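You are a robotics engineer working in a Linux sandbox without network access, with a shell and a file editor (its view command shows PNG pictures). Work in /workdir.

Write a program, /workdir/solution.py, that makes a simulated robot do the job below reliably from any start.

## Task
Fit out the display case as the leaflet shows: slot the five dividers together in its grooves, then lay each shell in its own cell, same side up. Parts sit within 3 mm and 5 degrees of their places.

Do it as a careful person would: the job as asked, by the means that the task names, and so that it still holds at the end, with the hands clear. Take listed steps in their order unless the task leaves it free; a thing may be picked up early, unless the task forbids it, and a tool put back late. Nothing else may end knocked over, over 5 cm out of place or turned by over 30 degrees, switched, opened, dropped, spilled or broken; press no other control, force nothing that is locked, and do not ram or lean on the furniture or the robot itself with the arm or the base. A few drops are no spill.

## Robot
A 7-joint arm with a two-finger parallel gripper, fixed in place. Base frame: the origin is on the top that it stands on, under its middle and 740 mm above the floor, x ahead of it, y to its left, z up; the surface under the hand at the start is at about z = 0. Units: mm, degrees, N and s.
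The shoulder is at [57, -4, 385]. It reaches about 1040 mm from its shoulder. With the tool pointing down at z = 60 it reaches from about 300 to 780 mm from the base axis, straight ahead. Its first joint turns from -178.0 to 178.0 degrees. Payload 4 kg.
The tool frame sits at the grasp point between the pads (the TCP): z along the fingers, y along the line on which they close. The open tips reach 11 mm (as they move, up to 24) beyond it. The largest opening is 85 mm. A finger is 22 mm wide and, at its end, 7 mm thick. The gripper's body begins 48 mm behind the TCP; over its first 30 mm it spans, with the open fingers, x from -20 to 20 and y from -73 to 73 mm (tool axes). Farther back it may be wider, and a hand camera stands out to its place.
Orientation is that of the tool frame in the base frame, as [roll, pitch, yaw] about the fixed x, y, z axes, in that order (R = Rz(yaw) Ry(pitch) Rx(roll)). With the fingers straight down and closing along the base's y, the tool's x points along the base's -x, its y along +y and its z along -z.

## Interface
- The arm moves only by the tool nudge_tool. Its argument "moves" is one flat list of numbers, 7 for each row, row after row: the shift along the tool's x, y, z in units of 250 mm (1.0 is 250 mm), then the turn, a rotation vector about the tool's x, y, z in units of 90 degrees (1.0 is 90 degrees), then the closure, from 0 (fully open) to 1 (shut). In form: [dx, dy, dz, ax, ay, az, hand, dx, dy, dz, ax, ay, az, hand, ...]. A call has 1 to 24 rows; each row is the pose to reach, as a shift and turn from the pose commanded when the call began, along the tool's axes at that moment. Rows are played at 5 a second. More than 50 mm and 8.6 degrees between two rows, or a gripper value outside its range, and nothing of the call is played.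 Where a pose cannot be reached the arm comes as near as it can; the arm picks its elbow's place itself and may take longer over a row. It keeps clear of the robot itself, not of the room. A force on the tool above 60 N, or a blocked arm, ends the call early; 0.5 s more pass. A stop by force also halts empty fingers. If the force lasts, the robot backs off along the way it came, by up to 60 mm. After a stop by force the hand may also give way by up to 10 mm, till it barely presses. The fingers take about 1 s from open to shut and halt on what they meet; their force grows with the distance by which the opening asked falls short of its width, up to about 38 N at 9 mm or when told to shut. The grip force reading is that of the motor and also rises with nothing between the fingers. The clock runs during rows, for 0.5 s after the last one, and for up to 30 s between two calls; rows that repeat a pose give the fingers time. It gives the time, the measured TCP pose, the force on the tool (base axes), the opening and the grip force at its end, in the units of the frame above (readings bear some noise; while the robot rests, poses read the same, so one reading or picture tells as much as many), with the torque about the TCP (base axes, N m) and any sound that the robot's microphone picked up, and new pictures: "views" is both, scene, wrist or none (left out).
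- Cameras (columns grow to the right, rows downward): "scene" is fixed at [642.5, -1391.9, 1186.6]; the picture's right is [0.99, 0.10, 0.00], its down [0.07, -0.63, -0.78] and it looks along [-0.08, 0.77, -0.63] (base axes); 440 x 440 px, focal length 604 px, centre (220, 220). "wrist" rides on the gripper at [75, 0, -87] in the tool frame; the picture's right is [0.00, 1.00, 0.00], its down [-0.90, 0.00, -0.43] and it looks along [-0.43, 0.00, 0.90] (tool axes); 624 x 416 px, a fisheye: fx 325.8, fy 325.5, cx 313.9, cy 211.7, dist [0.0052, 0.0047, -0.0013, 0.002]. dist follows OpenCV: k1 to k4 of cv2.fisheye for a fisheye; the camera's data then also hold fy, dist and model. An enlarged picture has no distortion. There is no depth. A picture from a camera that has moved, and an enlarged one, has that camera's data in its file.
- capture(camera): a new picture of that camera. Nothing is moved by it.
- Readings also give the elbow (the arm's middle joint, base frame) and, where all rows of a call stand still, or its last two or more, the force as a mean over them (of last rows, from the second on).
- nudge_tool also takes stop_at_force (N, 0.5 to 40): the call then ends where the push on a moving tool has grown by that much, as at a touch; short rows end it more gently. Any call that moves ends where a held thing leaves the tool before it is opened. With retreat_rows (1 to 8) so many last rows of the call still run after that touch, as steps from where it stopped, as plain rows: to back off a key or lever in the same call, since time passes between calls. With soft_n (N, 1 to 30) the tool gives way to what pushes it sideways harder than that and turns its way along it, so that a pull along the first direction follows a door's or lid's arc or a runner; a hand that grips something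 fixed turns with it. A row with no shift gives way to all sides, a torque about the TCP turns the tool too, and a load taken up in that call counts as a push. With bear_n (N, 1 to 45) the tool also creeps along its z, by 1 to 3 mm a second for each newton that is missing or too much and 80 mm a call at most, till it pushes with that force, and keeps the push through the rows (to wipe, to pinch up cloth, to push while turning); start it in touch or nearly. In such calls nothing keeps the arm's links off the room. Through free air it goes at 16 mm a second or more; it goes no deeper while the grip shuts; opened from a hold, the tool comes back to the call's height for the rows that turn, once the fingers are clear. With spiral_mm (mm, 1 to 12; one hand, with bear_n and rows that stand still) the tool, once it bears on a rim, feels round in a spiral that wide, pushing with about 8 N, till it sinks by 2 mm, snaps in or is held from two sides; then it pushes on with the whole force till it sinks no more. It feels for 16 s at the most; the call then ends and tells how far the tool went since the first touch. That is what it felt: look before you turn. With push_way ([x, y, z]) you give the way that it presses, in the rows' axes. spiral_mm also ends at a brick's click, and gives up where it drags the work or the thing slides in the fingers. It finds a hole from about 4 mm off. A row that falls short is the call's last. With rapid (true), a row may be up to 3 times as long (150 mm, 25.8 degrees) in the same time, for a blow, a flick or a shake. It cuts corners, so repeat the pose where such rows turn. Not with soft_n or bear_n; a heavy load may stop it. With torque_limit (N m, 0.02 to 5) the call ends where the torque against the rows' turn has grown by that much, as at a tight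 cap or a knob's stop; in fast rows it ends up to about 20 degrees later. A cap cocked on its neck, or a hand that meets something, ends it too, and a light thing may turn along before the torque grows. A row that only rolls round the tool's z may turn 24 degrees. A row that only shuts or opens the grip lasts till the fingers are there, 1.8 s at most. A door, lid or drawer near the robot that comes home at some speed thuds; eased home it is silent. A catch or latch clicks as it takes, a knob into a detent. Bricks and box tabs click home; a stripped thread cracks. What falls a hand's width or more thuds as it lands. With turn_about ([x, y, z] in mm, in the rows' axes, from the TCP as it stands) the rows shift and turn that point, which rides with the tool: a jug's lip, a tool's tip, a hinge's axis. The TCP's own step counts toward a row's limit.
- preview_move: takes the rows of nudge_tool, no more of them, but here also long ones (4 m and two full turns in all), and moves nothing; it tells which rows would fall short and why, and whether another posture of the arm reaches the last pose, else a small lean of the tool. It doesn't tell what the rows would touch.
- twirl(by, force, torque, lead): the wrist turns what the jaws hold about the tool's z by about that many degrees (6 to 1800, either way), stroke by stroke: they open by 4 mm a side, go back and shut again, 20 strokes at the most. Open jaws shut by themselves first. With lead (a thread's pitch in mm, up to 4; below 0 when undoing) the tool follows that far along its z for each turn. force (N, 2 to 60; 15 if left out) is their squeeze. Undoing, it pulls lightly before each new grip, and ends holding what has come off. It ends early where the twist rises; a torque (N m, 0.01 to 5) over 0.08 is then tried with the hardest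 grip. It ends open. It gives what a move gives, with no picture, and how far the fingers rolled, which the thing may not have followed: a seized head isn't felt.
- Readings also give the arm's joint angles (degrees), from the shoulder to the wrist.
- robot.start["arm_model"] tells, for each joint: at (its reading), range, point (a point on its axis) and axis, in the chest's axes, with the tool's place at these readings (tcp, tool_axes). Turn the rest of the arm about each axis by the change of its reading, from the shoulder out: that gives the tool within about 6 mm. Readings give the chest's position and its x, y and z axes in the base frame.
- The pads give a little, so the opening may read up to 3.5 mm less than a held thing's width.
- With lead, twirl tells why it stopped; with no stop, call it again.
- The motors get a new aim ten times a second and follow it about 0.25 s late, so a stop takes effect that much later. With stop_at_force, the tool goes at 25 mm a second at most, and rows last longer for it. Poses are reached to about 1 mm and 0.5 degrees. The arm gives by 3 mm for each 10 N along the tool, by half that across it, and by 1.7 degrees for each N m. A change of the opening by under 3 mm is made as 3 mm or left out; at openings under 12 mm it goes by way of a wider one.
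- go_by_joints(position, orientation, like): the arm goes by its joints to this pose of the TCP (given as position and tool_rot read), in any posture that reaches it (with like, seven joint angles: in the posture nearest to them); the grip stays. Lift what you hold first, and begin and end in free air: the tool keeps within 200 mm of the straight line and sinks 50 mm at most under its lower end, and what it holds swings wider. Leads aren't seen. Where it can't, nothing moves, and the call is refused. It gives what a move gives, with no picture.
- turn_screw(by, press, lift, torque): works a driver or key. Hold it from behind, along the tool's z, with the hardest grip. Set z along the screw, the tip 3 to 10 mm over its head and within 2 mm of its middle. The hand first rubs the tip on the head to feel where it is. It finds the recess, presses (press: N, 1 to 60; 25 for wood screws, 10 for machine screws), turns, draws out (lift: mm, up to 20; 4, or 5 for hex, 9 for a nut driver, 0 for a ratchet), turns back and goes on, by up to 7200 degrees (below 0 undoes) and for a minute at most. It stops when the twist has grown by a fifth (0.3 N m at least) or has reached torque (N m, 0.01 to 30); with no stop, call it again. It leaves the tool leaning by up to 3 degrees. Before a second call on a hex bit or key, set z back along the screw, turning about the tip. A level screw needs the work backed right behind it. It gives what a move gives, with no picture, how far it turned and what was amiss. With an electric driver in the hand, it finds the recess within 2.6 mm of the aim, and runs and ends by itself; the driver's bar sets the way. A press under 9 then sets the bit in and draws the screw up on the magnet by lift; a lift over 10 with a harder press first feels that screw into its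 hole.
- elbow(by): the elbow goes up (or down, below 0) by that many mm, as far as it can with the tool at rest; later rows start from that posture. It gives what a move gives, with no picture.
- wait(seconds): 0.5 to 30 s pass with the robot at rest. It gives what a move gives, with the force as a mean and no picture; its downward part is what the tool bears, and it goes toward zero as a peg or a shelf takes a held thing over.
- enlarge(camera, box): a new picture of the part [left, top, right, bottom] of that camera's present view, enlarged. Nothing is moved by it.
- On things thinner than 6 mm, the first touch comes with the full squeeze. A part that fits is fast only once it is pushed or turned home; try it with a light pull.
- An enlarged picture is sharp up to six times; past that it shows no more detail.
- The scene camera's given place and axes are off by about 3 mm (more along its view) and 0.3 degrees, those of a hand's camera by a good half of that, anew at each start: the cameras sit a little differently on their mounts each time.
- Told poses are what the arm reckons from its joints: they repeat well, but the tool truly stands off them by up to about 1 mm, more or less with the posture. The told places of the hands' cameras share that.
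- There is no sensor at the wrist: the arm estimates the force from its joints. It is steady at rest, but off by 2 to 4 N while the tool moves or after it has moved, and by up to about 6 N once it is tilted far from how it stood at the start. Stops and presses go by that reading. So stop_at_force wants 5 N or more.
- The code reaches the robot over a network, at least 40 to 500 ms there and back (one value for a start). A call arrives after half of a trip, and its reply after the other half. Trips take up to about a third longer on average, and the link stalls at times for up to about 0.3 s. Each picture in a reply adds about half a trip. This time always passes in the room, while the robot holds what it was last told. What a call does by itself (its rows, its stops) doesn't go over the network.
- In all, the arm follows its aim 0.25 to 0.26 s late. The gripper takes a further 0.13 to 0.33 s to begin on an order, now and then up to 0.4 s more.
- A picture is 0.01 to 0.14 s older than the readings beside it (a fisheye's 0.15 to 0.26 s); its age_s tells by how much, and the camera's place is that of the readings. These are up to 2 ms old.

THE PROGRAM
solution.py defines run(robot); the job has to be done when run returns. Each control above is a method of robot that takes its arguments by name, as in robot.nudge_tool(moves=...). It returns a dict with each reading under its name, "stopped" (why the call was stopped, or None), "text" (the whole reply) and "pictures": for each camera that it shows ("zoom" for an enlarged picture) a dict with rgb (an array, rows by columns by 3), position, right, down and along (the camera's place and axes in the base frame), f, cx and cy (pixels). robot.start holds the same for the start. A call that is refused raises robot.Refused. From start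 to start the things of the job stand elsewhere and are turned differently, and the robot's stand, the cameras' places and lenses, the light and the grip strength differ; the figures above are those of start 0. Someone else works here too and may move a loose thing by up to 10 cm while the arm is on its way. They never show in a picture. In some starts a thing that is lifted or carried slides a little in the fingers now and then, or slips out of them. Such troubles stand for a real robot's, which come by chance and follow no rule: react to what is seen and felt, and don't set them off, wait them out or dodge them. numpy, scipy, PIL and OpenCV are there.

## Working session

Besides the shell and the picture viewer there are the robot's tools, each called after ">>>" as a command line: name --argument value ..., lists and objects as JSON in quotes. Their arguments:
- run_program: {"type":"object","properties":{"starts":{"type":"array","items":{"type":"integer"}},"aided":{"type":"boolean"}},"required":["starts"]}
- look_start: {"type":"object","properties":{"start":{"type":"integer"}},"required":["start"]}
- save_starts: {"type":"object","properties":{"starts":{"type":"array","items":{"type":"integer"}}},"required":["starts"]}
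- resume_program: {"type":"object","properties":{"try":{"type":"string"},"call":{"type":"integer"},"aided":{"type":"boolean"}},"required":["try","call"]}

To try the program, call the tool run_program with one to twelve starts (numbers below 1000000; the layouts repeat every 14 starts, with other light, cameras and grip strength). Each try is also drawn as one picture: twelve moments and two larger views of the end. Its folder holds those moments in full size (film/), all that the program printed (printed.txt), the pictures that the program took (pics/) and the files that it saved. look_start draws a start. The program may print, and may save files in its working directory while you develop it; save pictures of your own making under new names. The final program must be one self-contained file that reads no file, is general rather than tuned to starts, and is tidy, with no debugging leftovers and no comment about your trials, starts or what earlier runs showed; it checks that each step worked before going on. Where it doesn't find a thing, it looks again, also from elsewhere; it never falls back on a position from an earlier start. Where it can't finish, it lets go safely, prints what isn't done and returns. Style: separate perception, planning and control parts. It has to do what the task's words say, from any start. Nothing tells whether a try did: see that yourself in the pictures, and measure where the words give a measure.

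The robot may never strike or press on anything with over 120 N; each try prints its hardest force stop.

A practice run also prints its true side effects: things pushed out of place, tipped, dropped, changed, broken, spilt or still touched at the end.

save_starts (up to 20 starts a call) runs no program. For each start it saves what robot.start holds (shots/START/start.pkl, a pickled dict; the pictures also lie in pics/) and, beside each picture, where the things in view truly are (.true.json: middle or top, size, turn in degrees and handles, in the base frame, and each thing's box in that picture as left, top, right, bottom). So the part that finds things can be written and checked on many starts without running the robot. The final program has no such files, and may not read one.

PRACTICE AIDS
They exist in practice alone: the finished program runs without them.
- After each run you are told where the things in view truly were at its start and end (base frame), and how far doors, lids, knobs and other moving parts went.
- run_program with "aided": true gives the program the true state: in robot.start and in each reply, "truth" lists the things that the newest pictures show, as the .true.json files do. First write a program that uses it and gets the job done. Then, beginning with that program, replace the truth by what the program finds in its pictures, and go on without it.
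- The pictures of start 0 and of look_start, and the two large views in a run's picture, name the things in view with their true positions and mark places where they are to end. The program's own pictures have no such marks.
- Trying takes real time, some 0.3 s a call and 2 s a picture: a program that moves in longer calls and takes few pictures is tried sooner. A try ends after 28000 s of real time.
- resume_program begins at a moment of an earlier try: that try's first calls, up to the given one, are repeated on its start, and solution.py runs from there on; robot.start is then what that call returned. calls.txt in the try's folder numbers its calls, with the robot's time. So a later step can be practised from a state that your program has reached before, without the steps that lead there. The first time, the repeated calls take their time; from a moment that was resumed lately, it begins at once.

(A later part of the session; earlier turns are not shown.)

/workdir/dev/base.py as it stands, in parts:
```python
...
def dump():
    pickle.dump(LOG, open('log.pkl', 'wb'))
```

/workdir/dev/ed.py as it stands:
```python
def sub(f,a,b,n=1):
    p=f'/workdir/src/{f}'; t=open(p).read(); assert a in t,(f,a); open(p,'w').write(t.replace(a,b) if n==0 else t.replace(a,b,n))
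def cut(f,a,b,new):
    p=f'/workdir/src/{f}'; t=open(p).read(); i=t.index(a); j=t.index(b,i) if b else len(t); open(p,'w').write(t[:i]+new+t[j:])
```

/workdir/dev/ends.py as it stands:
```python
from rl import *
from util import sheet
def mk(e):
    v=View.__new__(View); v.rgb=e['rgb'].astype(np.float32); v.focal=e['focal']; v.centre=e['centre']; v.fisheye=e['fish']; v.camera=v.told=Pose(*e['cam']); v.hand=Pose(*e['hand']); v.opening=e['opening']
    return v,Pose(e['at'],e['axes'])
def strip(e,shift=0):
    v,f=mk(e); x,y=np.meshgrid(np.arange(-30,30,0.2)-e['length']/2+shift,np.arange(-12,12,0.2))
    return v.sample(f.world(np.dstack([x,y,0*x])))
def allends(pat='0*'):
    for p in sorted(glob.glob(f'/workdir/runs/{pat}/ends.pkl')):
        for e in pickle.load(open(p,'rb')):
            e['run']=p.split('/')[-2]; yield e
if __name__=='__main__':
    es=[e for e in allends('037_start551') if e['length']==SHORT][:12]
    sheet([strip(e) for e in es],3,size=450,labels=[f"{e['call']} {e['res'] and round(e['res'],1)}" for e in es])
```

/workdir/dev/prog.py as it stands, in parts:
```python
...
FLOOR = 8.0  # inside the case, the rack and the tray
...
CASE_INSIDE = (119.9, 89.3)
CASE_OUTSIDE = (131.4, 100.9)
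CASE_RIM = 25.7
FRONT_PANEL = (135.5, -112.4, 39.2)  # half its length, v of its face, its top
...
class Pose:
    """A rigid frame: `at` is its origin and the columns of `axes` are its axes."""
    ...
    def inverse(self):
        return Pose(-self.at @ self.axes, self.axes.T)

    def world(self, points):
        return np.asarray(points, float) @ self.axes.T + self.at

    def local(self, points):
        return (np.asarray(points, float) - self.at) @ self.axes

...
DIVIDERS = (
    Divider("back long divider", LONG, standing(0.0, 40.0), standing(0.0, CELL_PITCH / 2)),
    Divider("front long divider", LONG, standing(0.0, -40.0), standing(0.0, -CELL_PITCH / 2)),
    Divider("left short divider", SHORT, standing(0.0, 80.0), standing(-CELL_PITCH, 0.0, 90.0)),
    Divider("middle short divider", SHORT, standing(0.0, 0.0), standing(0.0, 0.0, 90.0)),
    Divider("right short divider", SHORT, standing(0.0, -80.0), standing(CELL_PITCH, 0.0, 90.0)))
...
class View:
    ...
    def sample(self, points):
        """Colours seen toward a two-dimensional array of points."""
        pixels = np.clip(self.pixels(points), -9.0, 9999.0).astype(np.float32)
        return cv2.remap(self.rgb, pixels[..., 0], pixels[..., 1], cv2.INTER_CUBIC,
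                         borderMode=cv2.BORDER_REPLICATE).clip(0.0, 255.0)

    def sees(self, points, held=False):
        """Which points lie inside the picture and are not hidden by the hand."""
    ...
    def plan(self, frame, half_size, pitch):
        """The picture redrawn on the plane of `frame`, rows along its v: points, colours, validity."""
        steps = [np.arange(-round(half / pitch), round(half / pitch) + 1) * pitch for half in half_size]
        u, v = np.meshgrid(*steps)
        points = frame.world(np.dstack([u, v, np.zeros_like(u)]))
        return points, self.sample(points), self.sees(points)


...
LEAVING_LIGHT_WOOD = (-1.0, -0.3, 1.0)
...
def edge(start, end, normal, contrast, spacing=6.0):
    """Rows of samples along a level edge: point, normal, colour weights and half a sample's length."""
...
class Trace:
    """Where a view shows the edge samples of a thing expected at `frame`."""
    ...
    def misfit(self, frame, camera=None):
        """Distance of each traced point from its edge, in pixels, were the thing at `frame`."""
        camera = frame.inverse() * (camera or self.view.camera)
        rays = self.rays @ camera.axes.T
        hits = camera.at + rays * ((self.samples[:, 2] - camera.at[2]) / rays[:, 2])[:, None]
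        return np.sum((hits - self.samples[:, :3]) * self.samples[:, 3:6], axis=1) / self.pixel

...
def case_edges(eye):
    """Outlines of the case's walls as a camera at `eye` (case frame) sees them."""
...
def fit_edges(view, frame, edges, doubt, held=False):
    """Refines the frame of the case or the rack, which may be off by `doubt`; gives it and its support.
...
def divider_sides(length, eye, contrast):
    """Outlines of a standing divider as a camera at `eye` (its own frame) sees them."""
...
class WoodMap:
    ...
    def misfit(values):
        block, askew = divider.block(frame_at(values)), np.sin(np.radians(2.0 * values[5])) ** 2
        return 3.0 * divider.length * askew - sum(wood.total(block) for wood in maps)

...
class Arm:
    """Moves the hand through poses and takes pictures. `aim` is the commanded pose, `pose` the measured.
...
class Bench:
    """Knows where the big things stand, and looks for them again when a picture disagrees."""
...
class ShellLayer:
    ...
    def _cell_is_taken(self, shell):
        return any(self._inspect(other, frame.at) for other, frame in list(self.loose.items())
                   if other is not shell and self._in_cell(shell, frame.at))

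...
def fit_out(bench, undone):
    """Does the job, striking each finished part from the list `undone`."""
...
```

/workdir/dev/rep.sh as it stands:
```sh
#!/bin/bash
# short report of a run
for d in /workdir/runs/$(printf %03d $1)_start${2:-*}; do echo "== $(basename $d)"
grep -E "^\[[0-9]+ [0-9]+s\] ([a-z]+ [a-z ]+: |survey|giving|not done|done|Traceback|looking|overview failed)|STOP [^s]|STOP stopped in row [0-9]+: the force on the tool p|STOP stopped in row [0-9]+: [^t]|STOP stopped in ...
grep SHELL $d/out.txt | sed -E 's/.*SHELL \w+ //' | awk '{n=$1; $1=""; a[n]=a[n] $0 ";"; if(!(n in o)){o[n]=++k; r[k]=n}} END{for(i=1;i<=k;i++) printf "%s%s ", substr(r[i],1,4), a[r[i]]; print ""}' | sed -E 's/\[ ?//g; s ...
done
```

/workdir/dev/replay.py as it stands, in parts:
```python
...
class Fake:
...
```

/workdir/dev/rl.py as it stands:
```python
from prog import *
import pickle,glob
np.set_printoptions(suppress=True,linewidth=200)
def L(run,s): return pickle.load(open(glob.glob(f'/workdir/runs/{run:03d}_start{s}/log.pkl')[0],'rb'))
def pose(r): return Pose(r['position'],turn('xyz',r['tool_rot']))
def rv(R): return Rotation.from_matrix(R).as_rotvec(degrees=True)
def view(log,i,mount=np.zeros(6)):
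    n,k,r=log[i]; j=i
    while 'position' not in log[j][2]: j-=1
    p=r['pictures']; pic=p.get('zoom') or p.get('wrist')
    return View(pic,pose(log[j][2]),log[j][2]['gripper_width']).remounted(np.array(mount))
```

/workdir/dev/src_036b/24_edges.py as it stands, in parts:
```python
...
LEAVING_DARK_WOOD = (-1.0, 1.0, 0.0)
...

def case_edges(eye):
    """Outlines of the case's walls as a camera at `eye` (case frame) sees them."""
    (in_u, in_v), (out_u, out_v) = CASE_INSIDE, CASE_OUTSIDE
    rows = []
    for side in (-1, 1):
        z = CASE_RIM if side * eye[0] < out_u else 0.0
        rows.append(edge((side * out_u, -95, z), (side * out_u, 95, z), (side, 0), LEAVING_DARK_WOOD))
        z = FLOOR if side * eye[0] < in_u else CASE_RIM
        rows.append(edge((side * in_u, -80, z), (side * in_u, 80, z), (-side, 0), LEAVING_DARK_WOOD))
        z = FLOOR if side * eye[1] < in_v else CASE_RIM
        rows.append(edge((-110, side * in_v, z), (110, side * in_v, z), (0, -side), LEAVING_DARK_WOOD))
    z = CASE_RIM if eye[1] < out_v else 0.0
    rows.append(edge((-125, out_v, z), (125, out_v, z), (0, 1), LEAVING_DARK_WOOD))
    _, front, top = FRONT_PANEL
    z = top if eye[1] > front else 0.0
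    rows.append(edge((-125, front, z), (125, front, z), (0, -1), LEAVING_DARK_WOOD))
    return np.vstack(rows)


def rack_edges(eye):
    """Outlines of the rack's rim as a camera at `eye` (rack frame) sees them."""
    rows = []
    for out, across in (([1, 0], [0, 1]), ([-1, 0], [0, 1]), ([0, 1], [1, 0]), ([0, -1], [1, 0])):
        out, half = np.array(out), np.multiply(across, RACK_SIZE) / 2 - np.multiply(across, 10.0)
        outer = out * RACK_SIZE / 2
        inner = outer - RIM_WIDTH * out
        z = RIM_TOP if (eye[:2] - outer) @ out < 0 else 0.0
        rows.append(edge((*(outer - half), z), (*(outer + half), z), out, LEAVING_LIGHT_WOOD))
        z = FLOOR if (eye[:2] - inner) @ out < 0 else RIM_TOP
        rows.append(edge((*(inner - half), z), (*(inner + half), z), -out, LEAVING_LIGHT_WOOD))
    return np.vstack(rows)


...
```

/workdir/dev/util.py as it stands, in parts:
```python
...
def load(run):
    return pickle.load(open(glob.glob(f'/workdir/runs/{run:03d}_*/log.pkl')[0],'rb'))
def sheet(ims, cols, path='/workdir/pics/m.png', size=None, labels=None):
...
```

```bash
cd /workdir/dev; ls ../runs/038_start566; ./rep.sh 38 | grep "^scal" | sed -n '3p;6p;7p' ; awk -F'[[ ]' '$2>=228 && $2<=420' ../runs/038_start565/out.txt | grep -v "case \[\|rack \[" | cut -c1-150
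```

```text
calls.txt
film
film.png
log.pkl
out.txt
pics
printed.txt
solution.py
scal 0.5 0.4 -1.3; 0.6 0.6 -1.4; cock 0.5 0.6 -0.1; 0.7 0.6 -0.1; muss 0.4 0.4 -0.4; 0.6 0.3 -0.5; clam 0.5 -1. -0.6; -0.1 -1.1 -0.7; whel 1.4 0.3 -1.8; 1.6 0.3 -1.8; snai 0.7 0. -0.0; 0.6 -0. 0.0; turr 1.8 0.5 -0.0; -0.2 -0.4 0.3; -0.3 -0.5 0.3; peri 0.9 -0. 0.0; 0.5 -0. 0.2; urch 1.4 -0. 3.2; 0.2 0.7 0.2; -0.1 0.3 -1.3; cowr 1.5 1. -1.1; 0.2 -0.1 -0.9; 0.1 -0.1 -1.0; conc 1.2 0.4 0.2; 1.3 0.4 0.2; turb -0.4 0.5 0.9; -1.8 0.5 0.8; 
scal -0.3 -0.2 -1.1; -0.9 0.7 -1.0; cock 1.9 1.1 0.2; -0.3 0.4 0.0; -0.7 0.3 -0.0; muss 0.8 0.2 1.1; 0.6 0.6 1.4; clam 0.1 -1. -0.4; 0.3 -1. -0.6; whel 1.6 -0.1 -1.9; -0. 0.2 -0.0; -0.3 0.6 -0.0; snai 1.1 -0. -1.1; 1.2 -0.1 -1.1; turr 0.6 1.1 -0.4; -0.1 1.2 -0.4; peri 1.7 -0.3 0.3; -0.2 0.1 -0.1; -0.4 0.4 0.3; urch 0.7 0.8 1.3; 0.3 0.6 0.9; cowr 0.9 0.5 -12.3; -0. 1.8 -0.9; 0.1 0.3 -0.3; -0.1 -0.1 -0.3; conc 1.8 0.1 0.3; -2.1 0.6 1.2; -0.3 -0.1 -0.1; -0.1 0.3 -0.2; turb 0.1 0.5 -0.6; -1.1 0.6 -0.5; 
scal 0. -0.4 -0.3; -0.2 -0.1 -0.2; -0.7 0.3 -0.2; -0.4 0.1 -0.3; cock 0.8 -0.2 0.2; 0.3 -0.3 0.1; 0.6 -0.2 0.2; 0.5 -0.3 0.2; muss 1.7 -0.5 0.3; -0.8 0.3 0.6; -0.8 0.1 0.6; -0.6 0.2 0.6; -0.6 0.3 0.5; clam 1.3 -0.6 -1.1; -0.2 -0.1 -1.0; 0.2 -0.8 -1.1; 0.2 -0.8 -1.0; whel 0.8 1. -1.4; 0.6 1.1 -1.4; 0.9 1. -1.4; 0.8 1. -1.5; snai 1.8 -0.1 -1.0; -0.9 0.4 1.8; -1. 0. 1.8; -0.8 0.6 1.8; -1.1 0.3 1.9; turr 0.5 0.4 0.4; 0.4 0.3 0.4; 0.7 0.3 0.4; 0.8 0.2 0.4; peri 1. 0.4 0.6; 0.9 0.3 0.8; 1. 0.6 0.7; 1. 0.4 1.0; urch 0.7 0.8 -1.3; 0.7 0.8 0.4; 0. 2.7 -0.8; -0.5 -1.4 0.8; -0.8 -1.3 0.6; cowr 0.8 1. -1.4; 0.6 1.3 -1.4; 0.5 1. -1.5; 1.3 1.3 -1.5; conc 0.6 0.9 0.3; 0.4 1.1 0.3; 1. 1. 0.3; 0.4 0.7 0.3; turb 1. 0.9 0.5; -0.3 3.4 0.5; 1.6 1.9 8.5; -0.5 -1.6 -0.1; -0.7 -1.8 -0.1; -0.5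 -1.9 -0.1; 
[228 296s] DIVIDER right short divider (-5.0, 12.0) [0. 0. 0.]
[232 299s]    seen [0.  0.1 0. ] 1.0 [-45.6  48.7 -11.8 117.7  14.2  26.8 154.8]
[236 304s]   STOP stopped in row 4: the held thing left the tool; the commanded pose is now the measured one [ 327.8 -185.1   61. ] [ 328.2 -185.    6
[236 304s] right short divider: the arm stopped on its way
[244 314s] overview 0.69 0.89 (465.0, -61.0, -48.1) (248.0, 169.0, -48.5) (674.0, -258.0, -45.0) (-252.0, 156.0, 4.3)
[248 324s]    bar [ 328. -185.   50.] (array([ 328., -185.,   15.]), -48)
[257 329s]    stray [ 0.3 -0.5 -2.6 -0.7 -0.5 -4.8] [10.6, 6.6, 10.2] 3240
[257 329s] STRAY [ 327.4 -185.4   12.4] -48.7 [ 0.01 -0.08  1.  ]
[260 344s]    parked [-17.1  16.1  -4.7 104.6   1.4  59.4  53.7]
[263 346s]    stray grip [ 0. -2. 11.] 22.8
[267 356s]    stray gripped 4.8 [-0.8 -1.3  1.9] [-0.  -0.2  0.1]
[275 364s]   STOP stopped in row 6: the force on the tool changed by as much as was asked; the commanded pose now lies on the ro [ 328.2 -184.4   34.5
[276 364s]    rested [-0.5  0.2  1.4] [-0.1  0.1  0.4]
[284 377s] DIVIDER right short divider (-5.0, 12.0) [0. 0. 0.]
[288 380s]    seen [-0.  -0.1  0. ] 1.0 [-45.8  48.9 -12.5 117.7  15.5  27.  153.8]
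[296 396s]    held [0.   0.13 0.  ] 1.0 0.050000000000285635
[298 399s]   STOP stopped in row 5: the force on the tool changed by as much as was asked; the commanded pose now lies on the ro [510.9 -86.7  65.4] [
[299 400s]    squared [-0.1  0.4  2.8]
[308 410s]    held [0.  0.3 0. ] 1.0 None
[308 410s] right short divider: it has shifted in the fingers
[314 426s]    parked [-20.2  16.3  -8.6 104.5   2.7  59.2  52.6]
[320 436s]   STOP stopped in row 6: the force on the tool changed by as much as was asked; the commanded pose now lies on the ro [ 327.7 -185.1   32.4
[321 437s]    rested [-0.  -0.3 -0.1] [-0.5 -1.6  0.7]
[328 444s] DIVIDER right short divider (-5.0, 12.0) [0. 0. 0.]
[332 446s]    seen [-0.  -0.2  0. ] 1.0 [-46.3  48.9 -12.9 117.7  16.1  26.9 153.5]
[340 463s]    held [ 0.    0.21 -0.  ] 1.0 -0.34999999999972004
[343 467s]    squared [0.1 0.1 0.2]
[350 474s]    held [0.   0.43 0.  ] 1.0 None
[350 474s] right short divider: it has shifted in the fingers
[356 491s]    parked [-20.8  16.3  -9.2 104.5   2.8  59.4  52.4]
[362 500s]   STOP stopped in row 6: the force on the tool changed by as much as was asked; the commanded pose now lies on the ro [ 328.  -185.5   32.7
[363 501s]    rested [-0.1 -0.3 -0.4] [ 0.2 -0.9 -0.4]
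[370 508s] DIVIDER right short divider (-5.0, 12.0) [0. 0. 0.]
[374 511s]    seen [0.  0.1 0. ] 1.0 [-46.7  48.9 -13.6 117.7  17.3  27.1 152.3]
[382 527s]    held [0.   0.34 0.  ] 1.0 0.15000000000028707
[384 530s]   STOP stopped in row 5: the force on the tool changed by as much as was asked; the commanded pose now lies on the ro [510.  -87.8  62.7] [
[385 531s]    squared [-0.4 -0.1  0.2]
[397 545s]    held [ 0.   -0.17  0.  ] 1.0 -0.9499999999997286
[397 545s]    error 0.84 0.12 0.21
[407 556s]    held [0.   0.46 0.  ] 1.0 0.3500000000002899
[407 556s]    error 0.42 0.0 0.03
[410 558s]    entered True -0.1499999999997172 [ 1.  -0.3 11.9] [-1.   0.1  1.1]
[411 560s]   STOP stopped in row 5: the force on the tool changed by as much as was asked; the commanded pose now lies on the ro [ 507.1 -107.3   40.7
[411 560s]    DOWN 0.1 [0.02 0.73 0.19] [-1.4  0.1  2.4] [ 25.   70.6  57.4  96.6 -56.6  55.5 -85.8]
[414 563s]    seated 1.0 [0.   0.77 0.23]
```

```bash
cd /workdir/dev; grep -B3 -E "SHELL (green|teal|tiger|pink)" ../runs/038_start566/out.txt | grep -E "case|fit|SHELL" | paste - - - | sed -E 's/\[[0-9]+ [0-9]+s\] +//2g; s/ +/ /g' | cut -c1-150; grep -B3 -E "SHELL (teal)" ../runs/038_start562/out.txt | grep -E "case|fit|SHELL" | paste - - - | sed -E 's/\[[0-9]+ [0-9]+s\] +//2g; s/ +/ /g'; cat ../runs/038_start566/printed.txt | tail -3; grep mount ../runs/038_start566/out.txt; cp prog.py prog038.py; sed -i 's/prog037/prog038/' replay.py; python3 replay.py ../runs/038_start565; python3 - <<'EOF'
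from ends import *
es=[e for e in allends('038_start565')][-9:]
sheet([strip(e) for e in es],3,size=450,labels=[f"{e['call']} {e['res'] and round(e['res'],1)}" for e in es])
EOF
```

```text
[527 718s] case [-0.2 0.17] -0.02 0.86	fit green urchin [292. 213.1] 6.4 0.56 0.98	SHELL green urchin [0.7 0.8] -1.3
[548 749s] case [-0.24 0.04] -0.08 0.71	fit tiger cowrie [352.3 221.3] 6.3 0.68 0.97	SHELL tiger cowrie [0.8 1. ] -1.4
[569 780s] case [-0.13 0.27] -0.04 0.79	fit pink conch [413. 228.8] 8.0 0.76 1.0	SHELL pink conch [0.6 0.9] 0.3
[590 808s] case [-0.22 0.1 ] -0.03 0.65	fit teal turban [473.7 236.9] 8.2 0.57 0.84	SHELL teal turban [1. 0.9] 0.5
[623 829s] SHELL black periwinkle [0.9 0.3] 0.8	case [0.29 0.75] -0.2 0.79	fit green urchin [292.3 212.8] 8.0 0.57 0.98
[627 832s] SHELL green urchin [0.7 0.8] 0.4	case [-0.2 0.01] 0.13 0.67	fit tiger cowrie [352.6 221.3] 6.3 0.69 0.97
[631 833s] SHELL tiger cowrie [0.6 1.3] -1.4	case [ 0.17 -0.49] -0.02 0.77	fit pink conch [413. 228.8] 8.0 0.78 1.0
[635 836s] SHELL pink conch [0.4 1.1] 0.3	case [ 0.65 -2.37] -0.03 0.56	fit teal turban [473.4 236.8] 8.1 0.56 0.84
[639 838s] SHELL teal turban [-0.3 3.4] 0.5	case [ 0.3 -2.18] -0.13 0.53	fit teal turban [475.2 235.4] 16.1 0.58 0.87
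[656 862s] SHELL teal turban [1.6 1.9] 8.5	case [-0.9 2.11] 0.21 0.54	fit teal turban [472.5 234. ] 7.7 0.57 0.83
[668 881s] SHELL teal turban [-0.5 -1.6] -0.1	SHELL black periwinkle [1. 0.6] 0.7	case [ 0.44 -0.72] -0.13 0.9
[704 905s] fit green urchin [291.9 213.2] 6.8 0.57 0.97	SHELL green urchin [0. 2.7] -0.8	case [-0.35 0.22] -0.04 0.78
[721 930s] fit green urchin [290.8 210.6] 8.4 0.56 0.97	SHELL green urchin [-0.5 -1.4] 0.8	case [ 0.66 -0.06] 0.07 0.67
[725 931s] fit tiger cowrie [352.7 221.2] 6.2 0.7 0.98	SHELL tiger cowrie [0.5 1. ] -1.5	case [-0.89 -0.55] -0.04 0.86
[729 933s] fit pink conch [412.8 228.7] 8.0 0.75 1.0	SHELL pink conch [1. 1.] 0.3	case [ 0.36 -0.45] 0.12 0.62
[733 936s] fit teal turban [472.5 233.7] 7.7 0.57 0.84	SHELL teal turban [-0.7 -1.8] -0.1	SHELL black periwinkle [1. 0.4] 1.0
[768 960s] case [-0.16 0.77] -0.17 0.76	fit green urchin [290.9 210.5] 8.1 0.56 0.98	SHELL green urchin [-0.8 -1.3] 0.6
[772 962s] case [-0.7 0.12] 0.09 0.67	fit tiger cowrie [352.5 221.4] 6.2 0.7 0.98	SHELL tiger cowrie [1.3 1.3] -1.5
[776 964s] case [ 0.46 -0.34] 0.06 0.82	fit pink conch [412.6 228.5] 8.0 0.75 1.0	SHELL pink conch [0.4 0.7] 0.3
[780 966s] case [-0.26 -0.32] 0.11 0.56	fit teal turban [472.5 233.8] 7.6 0.57 0.84	SHELL teal turban [-0.5 -1.9] -0.1
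[648 1088s] case [0.06 0.36] 0.03 0.56	fit teal turban [462.8 237.7] -1.4 0.55 0.9	SHELL teal turban [-0.4 0.5] 0.9
[693 1137s] SHELL pink conch [1.3 0.4] 0.2	case [1.96 0.12] 0.04 0.74	fit teal turban [462.7 237.7] -1.5 0.55 0.9
[697 1140s] SHELL teal turban [-1.8 0.5] 0.8		
[781 966s] SHELL teal turban [-0.5 -1.9] -0.1
[782 970s] done

[15 23s] mount [1.15, -2.78, 0.04, 0.06, 1.48, -1.88, -0.06, 0.01, -0.08, 0.07, -0.0, 0.01, -0.06, -0.03, -0.07, -0.08, -0.1, -0.06, 0.06, 0.14, 0.2] 0.88
../runs/038_start565 24 end
```

View /workdir/pics/m.png

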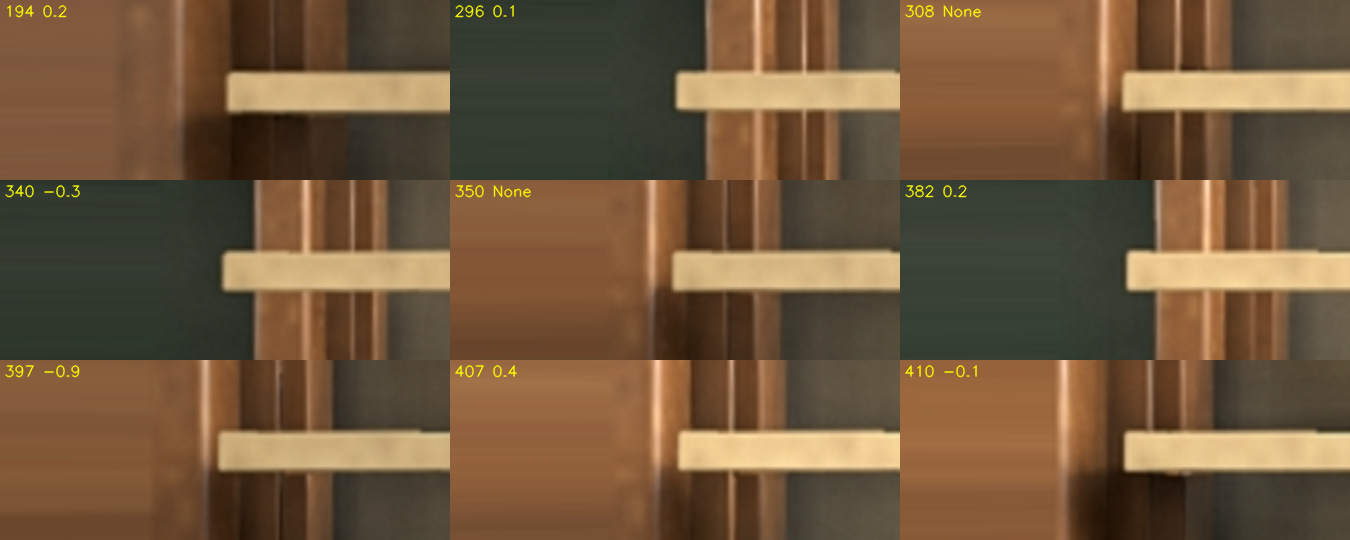

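```bash
cd /workdir/dev; cat > replay2.py <<'EOF'
# replays a whole run and records every refit_case call
import sys, pickle, io, contextlib, importlib, numpy as np
import replay
from replay import Fake, Stop
def collect(path,P):
    log=pickle.load(open(path,'rb')); rob=Fake(log); out=[]
    orig=P.Bench.refit_case
    def rc(self,view,doubt,held=False):
        before=self.case; r=orig(self,view,doubt,held)
        out.append(dict(call=rob.i,who=sys._getframe(1).f_code.co_name,doubt=doubt,held=held,ok=r,before=(before.at,before.axes),after=(self.case.at,self.case.axes),mount=self.arm.mount,seated=len(self.seated)))
        return r
    P.Bench.refit_case=rc
    try:
        with contextlib.redirect_stdout(io.StringIO()): P.fit_out(P.Bench(P.Arm(rob)),[p.name for p in P.DIVIDERS+P.SHELLS])
        why='ret'
    except Stop as e: why=str(e)
    except Exception as e: why=repr(e)
    P.Bench.refit_case=orig
    return out,why
if __name__=='__main__':
    for d in sys.argv[1:]:
        P=importlib.import_module('prog038' if '038_' in d else 'prog037')
        out,why=collect(d+'/log.pkl',P); pickle.dump(out,open(d+'/cases.pkl','wb')); print(d[8:],len(out),why,end='; ',flush=True)
EOF
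time (ls -d ../runs/038_start* ../runs/037_start* | xargs python3 replay2.py &  ls -d ../runs/036_start* ../runs/034_start* | xargs python3 replay2.py; wait)
```

```text
034_start501 23 307 preview_move; 034_start502 20 295 preview_move; 034_start503 18 283 preview_move; 034_start504 15 266 preview_move; 034_start505 16 247 preview_move; 034_start506 12 199 moves; 034_start507 22 309 preview_move; 034_start508 17 274 preview_move; 034_start509 1 76 moves; 037_start533 56 ret; 034_start510 14 279 preview_move; 034_start511 21 301 preview_move; 034_start512 17 264 preview_move; 037_start539 56 ret; 036_start531 55 ret; 037_start551 35 ret; 036_start532 55 ret; 036_start533 16 232 moves; 037_start552 62 ret; 036_start534 57 ret; 036_start535 17 240 moves; 037_start553 55 ret; 036_start536 60 ret; 037_start554 58 ret; 037_start555 56 ret; 036_start537 61 ret; 036_start538 5 163 moves; 036_start539 13 220 moves; 037_start556 63 ret; 036_start540 52 ret; 038_start551 56 ret; 036_start541 57 ret; 038_start561 54 ret; 036_start542 58 ret; 038_start562 58 ret; 038_start563 60 ret; 038_start564 55 ret; 038_start565 68 ret; 038_start566 83 ret; 038_start567 59 ret; 038_start568 51 ret; 038_start569 56 ret; 038_start570 53 ret; 
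Still running in the background as job /tmp/bash_jobs.1000/fd6e5cba1ef3 (pid 12649).
```

```bash
sleep 20; cd /workdir/dev; cat > cases.py <<'EOF'
from rl import *
from util import sheet
def recs(d):
    log=pickle.load(open(d+'/log.pkl','rb')); return log,pickle.load(open(d+'/cases.pkl','rb'))
def draw(v,case,doubt=1.5):
    pts,col,val=v.plan(case*Pose([0,-5,CASE_RIM]),(150,125),0.45)
    im=col.copy(); S=case_edges(case.local(v.camera.at)); t=Trace(v,case,S,3.0); m=t.misfit(case)*t.pixel
    eye=case.local(v.camera.at)
    for s,e in zip(t.samples,m):
        p=s[:3]+e*s[3:6]; q=eye+(p-eye)*(CASE_RIM-eye[2])/(p[2]-eye[2]); x,y=(q[0]+150)/0.45,(q[1]+5+125)/0.45
        cv2.circle(im,(int(x),int(y)),2,(0,255,0) if abs(e)<0.8 else ((255,0,0) if e>0 else (0,120,255)),-1)
    rows={}
    for s,e in zip(t.samples,m): rows.setdefault((int(s[3]),int(s[4]),round(float(s[0] if s[3] else s[1]))),[]).append(e)
    print({k:(len(x),round(float(np.median(x)),1)) for k,x in rows.items()}, eye.round())
    return np.ascontiguousarray(im[::-1])
if __name__=='__main__':
    log,cs=recs('/workdir/runs/038_start566'); ref=Pose(*[c for c in cs if c['call']==526 or c['call']==527][0]['after']); ims=[];lab=[]
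    print([(c['call'],ref.local(c['after'][0])[:2].round(1).tolist()) for c in cs if c['call']>500])
    for c in cs:
        if c['call'] in (526,589,638,703): ims.append(draw(view(log,c['call'],c['mount']),ref)); lab.append(c['call'])
    sheet(ims,2,labels=lab)
EOF
python3 cases.py
```

```text
[(506, [0.3, -0.8]), (520, [0.2, -0.2]), (527, [0.0, 0.0]), (541, [0.2, -0.2]), (548, [-0.1, -0.2]), (562, [0.3, -1.0]), (569, [0.1, -0.8]), (583, [0.2, -1.0]), (590, [-0.0, -0.9]), (594, [1.0, -0.1]), (598, [1.2, -0.2]), (602, [0.5, -0.7]), (606, [0.7, -1.5]), (610, [1.0, -0.1]), (614, [0.3, -0.1]), (618, [0.6, -0.7]), (622, [0.2, -1.2]), (626, [0.4, -0.4]), (630, [0.2, -0.4]), (634, [0.4, -0.9]), (638, [1.1, -3.3]), (648, [0.4, -1.2]), (655, [0.7, -3.3]), (667, [-0.2, -1.2]), (671, [0.9, -0.3]), (675, [0.6, -0.3]), (679, [-0.1, -0.9]), (683, [0.7, -1.2]), (687, [0.7, -0.2]), (691, [0.1, -0.6]), (695, [0.7, -0.5]), (699, [0.4, -1.4]), (703, [0.8, -2.1]), (713, [0.2, -0.5]), (720, [-0.1, -0.2]), (724, [0.5, -0.3]), (728, [-0.4, -0.9]), (732, [-0.0, -1.3]), (736, [1.0, -0.3]), (740, [0.9, -0.5]), (744, [0.3, -0.9]), (748, [0.8, -1.2]), (752, [0.5, -0.1]), (756, [0.3, -0.3]), (760, [0.1, -0.4]), (764, [0.4, -1.3]), (768, [0.3, -0.5]), (772, [-0.4, -0.4]), (776, [0.0, -0.7]), (780, [-0.2, -1.1])]
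{(0, 1, -89): (1, -0.4), (1, 0, 131): (29, -0.3), (-1, 0, 120): (24, -2.1), (0, -1, -112): (39, 1.1)} [ 93. -61. 193.]
{(-1, 0, -131): (32, -0.4), (1, 0, -120): (26, -0.7), (0, 1, -89): (23, -2.5), (0, -1, 89): (17, -0.4), (0, 1, 101): (28, 0.1), (0, -1, -112): (13, 0.0)} [-92. -61. 193.]
```

View /workdir/pics/m.png

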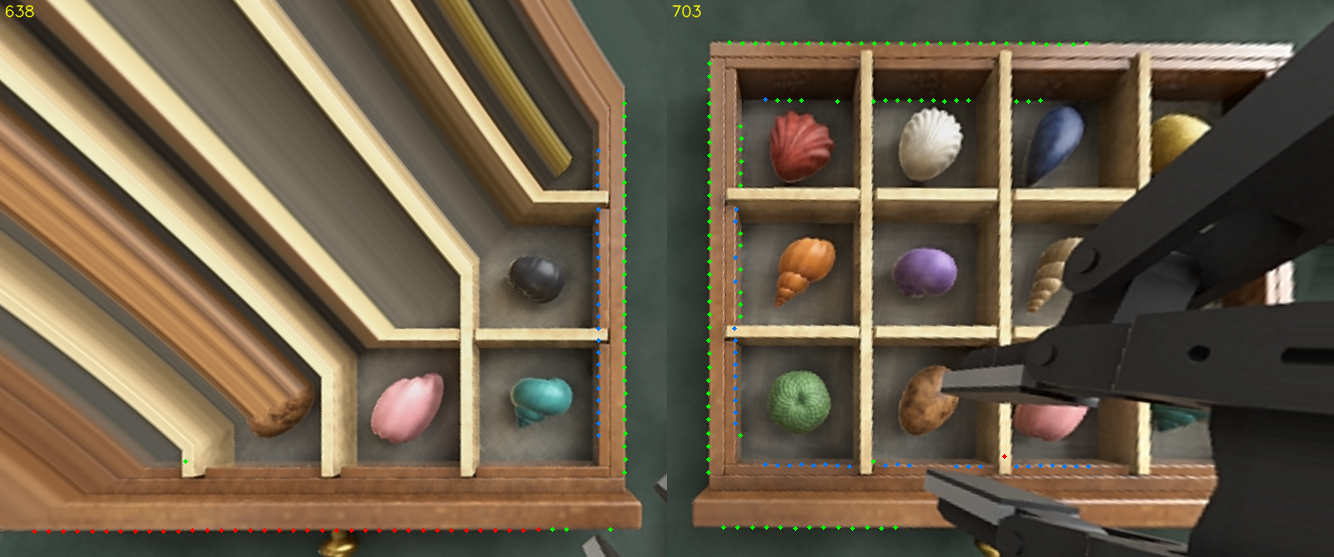

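```bash
cd /workdir/dev; cat > t_case.py <<'EOF'
from cases import *
import collections
def div_edges(eye,seated=DIVIDERS):
    rows=[]
    for d in seated:
        s=divider_sides(d.length,d.seat.local(eye),LEAVING_LIGHT_WOOD)
        s=s[s[:,2]==0]
        s[:,:3],s[:,3:6]=d.seat.world(s[:,:3]),s[:,3:6]@d.seat.axes.T
        rows.append(s)
    return np.vstack(rows)
def top_edges(eye):
    rows=[]
    for d in DIVIDERS:
        h=d.length/2-4
        s=np.vstack([edge((-h,g*2.5,0),(h,g*2.5,0),(0,g),LEAVING_LIGHT_WOOD) for g in (-1,1) if g*(d.seat.local(eye)[1]-g*2.5)<0])
        s[:,:3],s[:,3:6]=d.seat.world(s[:,:3]),s[:,3:6]@d.seat.axes.T
        rows.append(s)
    return np.vstack(rows)
if __name__=='__main__':
    E=collections.defaultdict(list); D=[]
    for d in sorted(glob.glob('/workdir/runs/03[678]_start*')):
        try: log,cs=recs(d)
        except Exception: continue
        for c in cs:
            if c['who']!='_inspect': continue
            v=view(log,c['call'],c['mount']); cur=Pose(*c['after'])
            ref,sup=fit_edges(v,cur,top_edges,1.5); e=(ref.inverse()*cur); eye=ref.local(v.camera.at)
            D.append((*(ref.local(cur.world([*eye[:2],0]))[:2]-eye[:2]),e.yaw,sup,fit_edges.z))
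            t=Trace(v,ref,case_edges(eye),3.0); m=t.misfit(ref)*t.pixel; rows=collections.defaultdict(list)
            for s,x in zip(t.samples,m): rows[(int(s[3]),int(s[4]),round(float(s[0] if s[3] else s[1])),round(s[2]))].append(x)
            for k,x in rows.items():
                if len(x)>=8: E[k+(int(round(abs(k[2]-(eye[0] if k[0] else eye[1]))/30)*30),)].append(np.median(x))
    D=np.array(D); print(len(D)); print(np.percentile(D,[0,1,5,50,95,99,100],axis=0).round(2))
    for k in sorted(E,key=lambda k:(abs(k[2]),k)): 
        if len(E[k])>10: print(k,len(E[k]),np.percentile(E[k],[2,15,50,85,98]).round(1))
EOF
time python3 t_case.py
```

```text
749
[[-0.99 -2.85 -0.31  0.56 -1.74]
 [-0.81 -0.92 -0.23  0.68 -1.52]
 [-0.6  -0.73 -0.14  0.79 -1.11]
 [-0.03 -0.11  0.02  0.95 -0.31]
 [ 0.66  0.63  0.19  0.97  0.62]
 [ 0.95  0.88  0.27  0.97  0.98]
 [ 1.46  1.23  0.32  0.98  1.55]]
(0, -1, 89, 8, 30) 204 [-2.9 -2.8 -2.5 -0.4  0.4]
(0, -1, 89, 8, 90) 194 [-0.8 -0.3  0.1  0.6  0.8]
(0, -1, 89, 8, 150) 219 [-1.1 -0.4  0.2  0.7  1.1]
(0, 1, -89, 8, 30) 258 [-2.9 -2.4 -0.7 -0.1  0.4]
(0, 1, -89, 8, 90) 248 [-0.6 -0.3  0.1  0.6  0.8]
(0, 1, -89, 8, 150) 173 [-0.9 -0.5 -0.   0.5  0.9]
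(0, 1, 101, 26, 30) 237 [-0.6 -0.4  0.   0.5  0.8]
(0, 1, 101, 26, 90) 189 [-1.  -0.7 -0.2  0.3  0.5]
(0, 1, 101, 26, 150) 222 [-1.6 -1.  -0.4  0.1  0.7]
(0, -1, -112, 39, 60) 264 [-0.6 -0.2  0.4  0.7  0.9]
(0, -1, -112, 39, 120) 248 [-0.9 -0.6 -0.1  0.4  0.6]
(0, -1, -112, 39, 180) 172 [-1.1 -0.6 -0.   0.5  1. ]
(-1, 0, 120, 8, 30) 163 [-3.  -2.8 -2.5 -2.2 -1.8]
(-1, 0, 120, 8, 90) 173 [-0.5 -0.   0.3  0.7  1. ]
(1, 0, -120, 8, 30) 188 [-3.  -2.8 -2.4 -1.3 -0.1]
(1, 0, -120, 8, 90) 52 [-0.5 -0.3  0.   0.5  0.9]
(1, 0, -120, 8, 150) 54 [-0.8 -0.5 -0.   0.5  0.7]
(1, 0, -120, 8, 210) 52 [-1.5 -0.8 -0.2  0.5  0.8]
(-1, 0, -131, 26, 30) 193 [-0.7 -0.5  0.1  0.5  0.8]
(-1, 0, -131, 26, 90) 29 [-1.  -0.6 -0.1  0.3  0.5]
(-1, 0, -131, 26, 150) 53 [-1.1 -0.7 -0.2  0.2  0.6]
(-1, 0, -131, 26, 210) 57 [-1.1 -0.8 -0.1  0.3  1.2]
(1, 0, 131, 26, 30) 176 [-0.6 -0.4  0.   0.3  0.7]
(1, 0, 131, 26, 90) 124 [-0.9 -0.6 -0.1  0.2  0.5]
real	0m20.517s
user	0m18.084s
sys	0m2.283s
```

```bash
cd /workdir/dev; python3 - <<'EOF'
from ed import *
cut('24_edges.py','def case_edges(eye):','def rack_edges','''def case_edges(eye):
    """Outlines of the case's walls as a camera at `eye` (case frame) sees them.

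    An inner face that shows as a thin strip is left out, since its foot can't be told from its top.
    """
    (in_u, in_v), (out_u, out_v) = CASE_INSIDE, CASE_OUTSIDE
    rows = []
    for side in (-1, 1):
        z = CASE_RIM if side * eye[0] < out_u else 0.0
        rows.append(edge((side * out_u, -95, z), (side * out_u, 95, z), (side, 0), LEAVING_DARK_WOOD))
        for out, half in (((side, 0), (0, 80)), ((0, side), (110, 0))):
            middle = np.multiply(out, CASE_INSIDE)
            strip = (middle - eye[:2]) @ out * (CASE_RIM - FLOOR) / (eye[2] - CASE_RIM)
            if not 0.0 < strip < 4.0:
                z = FLOOR if strip > 0.0 else CASE_RIM
                rows.append(edge((*(middle - half), z), (*(middle + half), z), np.negative(out), LEAVING_DARK_WOOD))
    z = CASE_RIM if eye[1] < out_v else 0.0
    rows.append(edge((-125, out_v, z), (125, out_v, z), (0, 1), LEAVING_DARK_WOOD))
    _, front, top = FRONT_PANEL
    z = top if eye[1] > front else 0.0
    rows.append(edge((-125, front, z), (125, front, z), (0, -1), LEAVING_DARK_WOOD))
    return np.vstack(rows)


''')
sub('24_edges.py','(in_u, in_v), (out_u, out_v) = CASE_INSIDE, CASE_OUTSIDE\n    rows = []','(out_u, out_v), rows = CASE_OUTSIDE, []')
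EOF
python3 build.py; cat > t_case2.py <<'EOF'
from t_case import *
import prog038
D=collections.defaultdict(list)
for d in sorted(glob.glob('/workdir/runs/03[4678]_start*')):
    try: log,cs=recs(d)
    except Exception: continue
    for c in cs:
        v=view(log,c['call'],c['mount']); cur=Pose(*c['after']); bef=Pose(*c['before'])
        eye=cur.local(v.camera.at)
        new,sup=fit_edges(v,bef,case_edges,c['doubt'],c['held'])
        def dev(a,b): return (*(a.local(b.world([*eye[:2].clip(-100,100),0]))[:2]-eye[:2].clip(-100,100)),(a.inverse()*b).yaw)
        if c['who'] in('_inspect','_carry'):
            ref,s0=fit_edges(v,cur,top_edges,1.5)
            both,s2=fit_edges(v,bef,lambda e:np.vstack([case_edges(e),top_edges(e)]),c['doubt'])
            D[c['who']+' old'].append((*dev(ref,cur),s0)); D[c['who']+' new'].append((*dev(ref,new),sup)); D[c['who']+' both'].append((*dev(ref,both),s2))
        else:
            D[c['who']+str(c['doubt'])].append((*dev(cur,new),sup))
            if np.abs(dev(cur,new)).max()>0.5: print(d[-12:],c['call'],c['who'],c['doubt'],np.round(dev(cur,new),2),round(sup,2))
for k,x in D.items():
    print(k,len(x)); print(np.percentile(x,[0,1,50,99,100],axis=0).round(2).T.tolist())
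EOF
time python3 t_case2.py
```

```text
034_start509 69 _carry_to 2.0 [-0.51 -0.05 -0.05] 0.61
_measure2.0 216
[[-0.18, -0.14, -0.01, 0.01, 0.02], [-0.14, -0.13, -0.0, 0.07, 0.08], [-0.04, -0.03, -0.0, 0.02, 0.03], [0.81, 0.85, 0.92, 0.94, 0.94]]
_measure0.8 428
[[-0.05, -0.0, 0.0, 0.0, 0.01], [-0.2, -0.12, 0.0, 0.0, 0.0], [-0.02, -0.0, -0.0, 0.01, 0.02], [0.69, 0.73, 0.92, 0.96, 0.96]]
_carry_to2.0 96
[[-0.51, -0.03, -0.0, 0.01, 0.02], [-0.05, -0.01, 0.0, 0.0, 0.01], [-0.05, -0.0, -0.0, 0.0, 0.0], [0.61, 0.61, 0.85, 0.92, 0.92]]
press_crossings2.0 37
[[-0.0, -0.0, 0.0, 0.0, 0.0], [-0.0, -0.0, 0.0, 0.0, 0.0], [-0.0, -0.0, -0.0, 0.0, 0.0], [0.9, 0.9, 0.91, 0.94, 0.94]]
_carry old 327
[[-1.21, -1.03, -0.2, 0.63, 0.89], [-1.0, -0.74, 0.13, 0.98, 1.11], [-0.51, -0.36, 0.0, 0.28, 0.36], [0.18, 0.21, 0.88, 0.97, 0.97]]
_carry new 327
[[-1.21, -1.03, -0.2, 0.63, 0.89], [-1.0, -0.74, 0.13, 0.98, 1.11], [-0.51, -0.36, 0.0, 0.28, 0.36], [0.64, 0.71, 0.85, 0.91, 0.93]]
_carry both 327
[[-1.14, -0.92, -0.04, 0.51, 0.56], [-0.97, -0.6, 0.05, 0.78, 0.96], [-0.52, -0.31, 0.0, 0.22, 0.28], [0.65, 0.71, 0.89, 0.94, 0.94]]
_inspect old 749
[[-0.98, -0.81, -0.03, 0.95, 1.47], [-2.85, -0.92, -0.11, 0.88, 1.23], [-0.31, -0.23, 0.02, 0.27, 0.32], [0.56, 0.68, 0.95, 0.97, 0.98]]
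_inspect new 749
[[-1.03, -0.82, -0.04, 0.89, 1.31], [-1.15, -0.92, -0.1, 0.91, 1.23], [-0.33, -0.23, 0.02, 0.29, 0.38], [0.5, 0.58, 0.89, 0.94, 0.94]]
_inspect both 749
[[-0.91, -0.58, -0.01, 0.5, 0.72], [-1.08, -0.79, -0.05, 0.78, 1.01], [-0.32, -0.18, 0.02, 0.17, 0.2], [0.63, 0.76, 0.93, 0.97, 0.97]]
real	1m26.807s
user	1m24.110s
sys	0m1.322s
```

```bash
cd /workdir/dev; ls -d ../runs/038_start* | xargs python3 replay.py | cut -c9-40 | tr '\n' ';'; cat > t_end4.py <<'EOF'
from ends import *
def eo(view, divider, length, reach, mode):
    step, probe = 0.1, 30
    offsets = np.arange(-reach, reach + 6.0, step)
    x, y = np.meshgrid(offsets - length / 2, [-1.0, 0.0, 1.0, -4.5, 4.5])
    points = divider.world(np.dstack([x, y, np.zeros_like(x)]))
    colours = view.sample(points)
    on_line, beside = colours[:3].mean(0), colours[3:]
    wood = np.median(on_line[offsets > reach], axis=0)
    uw=np.linalg.norm(on_line - wood, axis=-1)
    if mode==0: ub=np.linalg.norm(on_line-beside.mean(0),axis=-1)
    else: ub=np.linalg.norm(on_line-on_line.clip(beside.min(0),beside.max(0)),axis=-1)
    votes = np.clip((uw - ub) / 70.0, -1.0, 1.0) * view.sees(points[1])
    end = np.cumsum(votes).argmax() + 1
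    clarity = min(votes[:end][-probe:].sum(), -votes[end:][:probe].sum()) / probe
    return offsets[min(end,len(offsets)-1)] - step / 2, clarity
es=[e for e in allends() if not(e['run']=='037_start551' and e['call']>290)]
R=np.array([[*eo(*mk(e),e['length'],20.0,0),*eo(*mk(e),e['length'],20.0,1),e['doubt']] for e in es]); print(len(R))
for d in (0,0.8):
    r=R[R[:,4]==d]; print(d,np.sort(r[:,1])[:8].round(2),np.sort(r[:,3])[:8].round(2),np.abs(r[:,0]-r[:,2]).max())
r=R[R[:,4]==2]; r=r[(np.abs(r[:,0])>2)|(np.abs(r[:,2])>2)]; print(r[:,:4].round(2).tolist())
EOF
python3 t_end4.py
```

```text
038_start551 19 end;038_start561 20 end;038_start562 21 end;038_start563 22 end;038_start564 19 end;038_start565 24 end;038_start566 18 end;038_start567 21 end;038_start568 18 end;038_start569 19 end;038_start570 19 end;038_start571 19 end;903
0 [0.85 0.86 0.87 0.89 0.89 0.89 0.89 0.9 ] [0.85 0.87 0.89 0.89 0.89 0.89 0.9  0.9 ] 0.20000000000000284
0.8 [0.73 0.75 0.75 0.79 0.79 0.8  0.82 0.83] [0.88 0.88 0.88 0.88 0.89 0.9  0.91 0.92] 0.20000000000000284
[[-4.85, 0.52, -4.75, 0.53], [-5.15, 0.28, 0.65, 0.21], [2.05, 0.97, 2.05, 0.97], [-2.65, 0.83, -2.65, 0.84], [-2.45, 0.97, -2.45, 0.96], [-5.95, 0.36, -5.85, 0.18], [-2.35, 0.79, -2.35, 0.81], [2.95, 0.96, 2.95, 0.96], [-4.55, 0.33, -2.55, 0.27], [-5.25, 0.51, -5.25, 0.4], [-3.05, 0.42, -2.95, 0.42], [2.05, 0.98, 2.05, 0.98], [-4.25, 0.76, -4.25, 0.72], [2.05, 0.97, 2.05, 0.97], [-5.25, 0.62, -5.25, 0.62]]
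```

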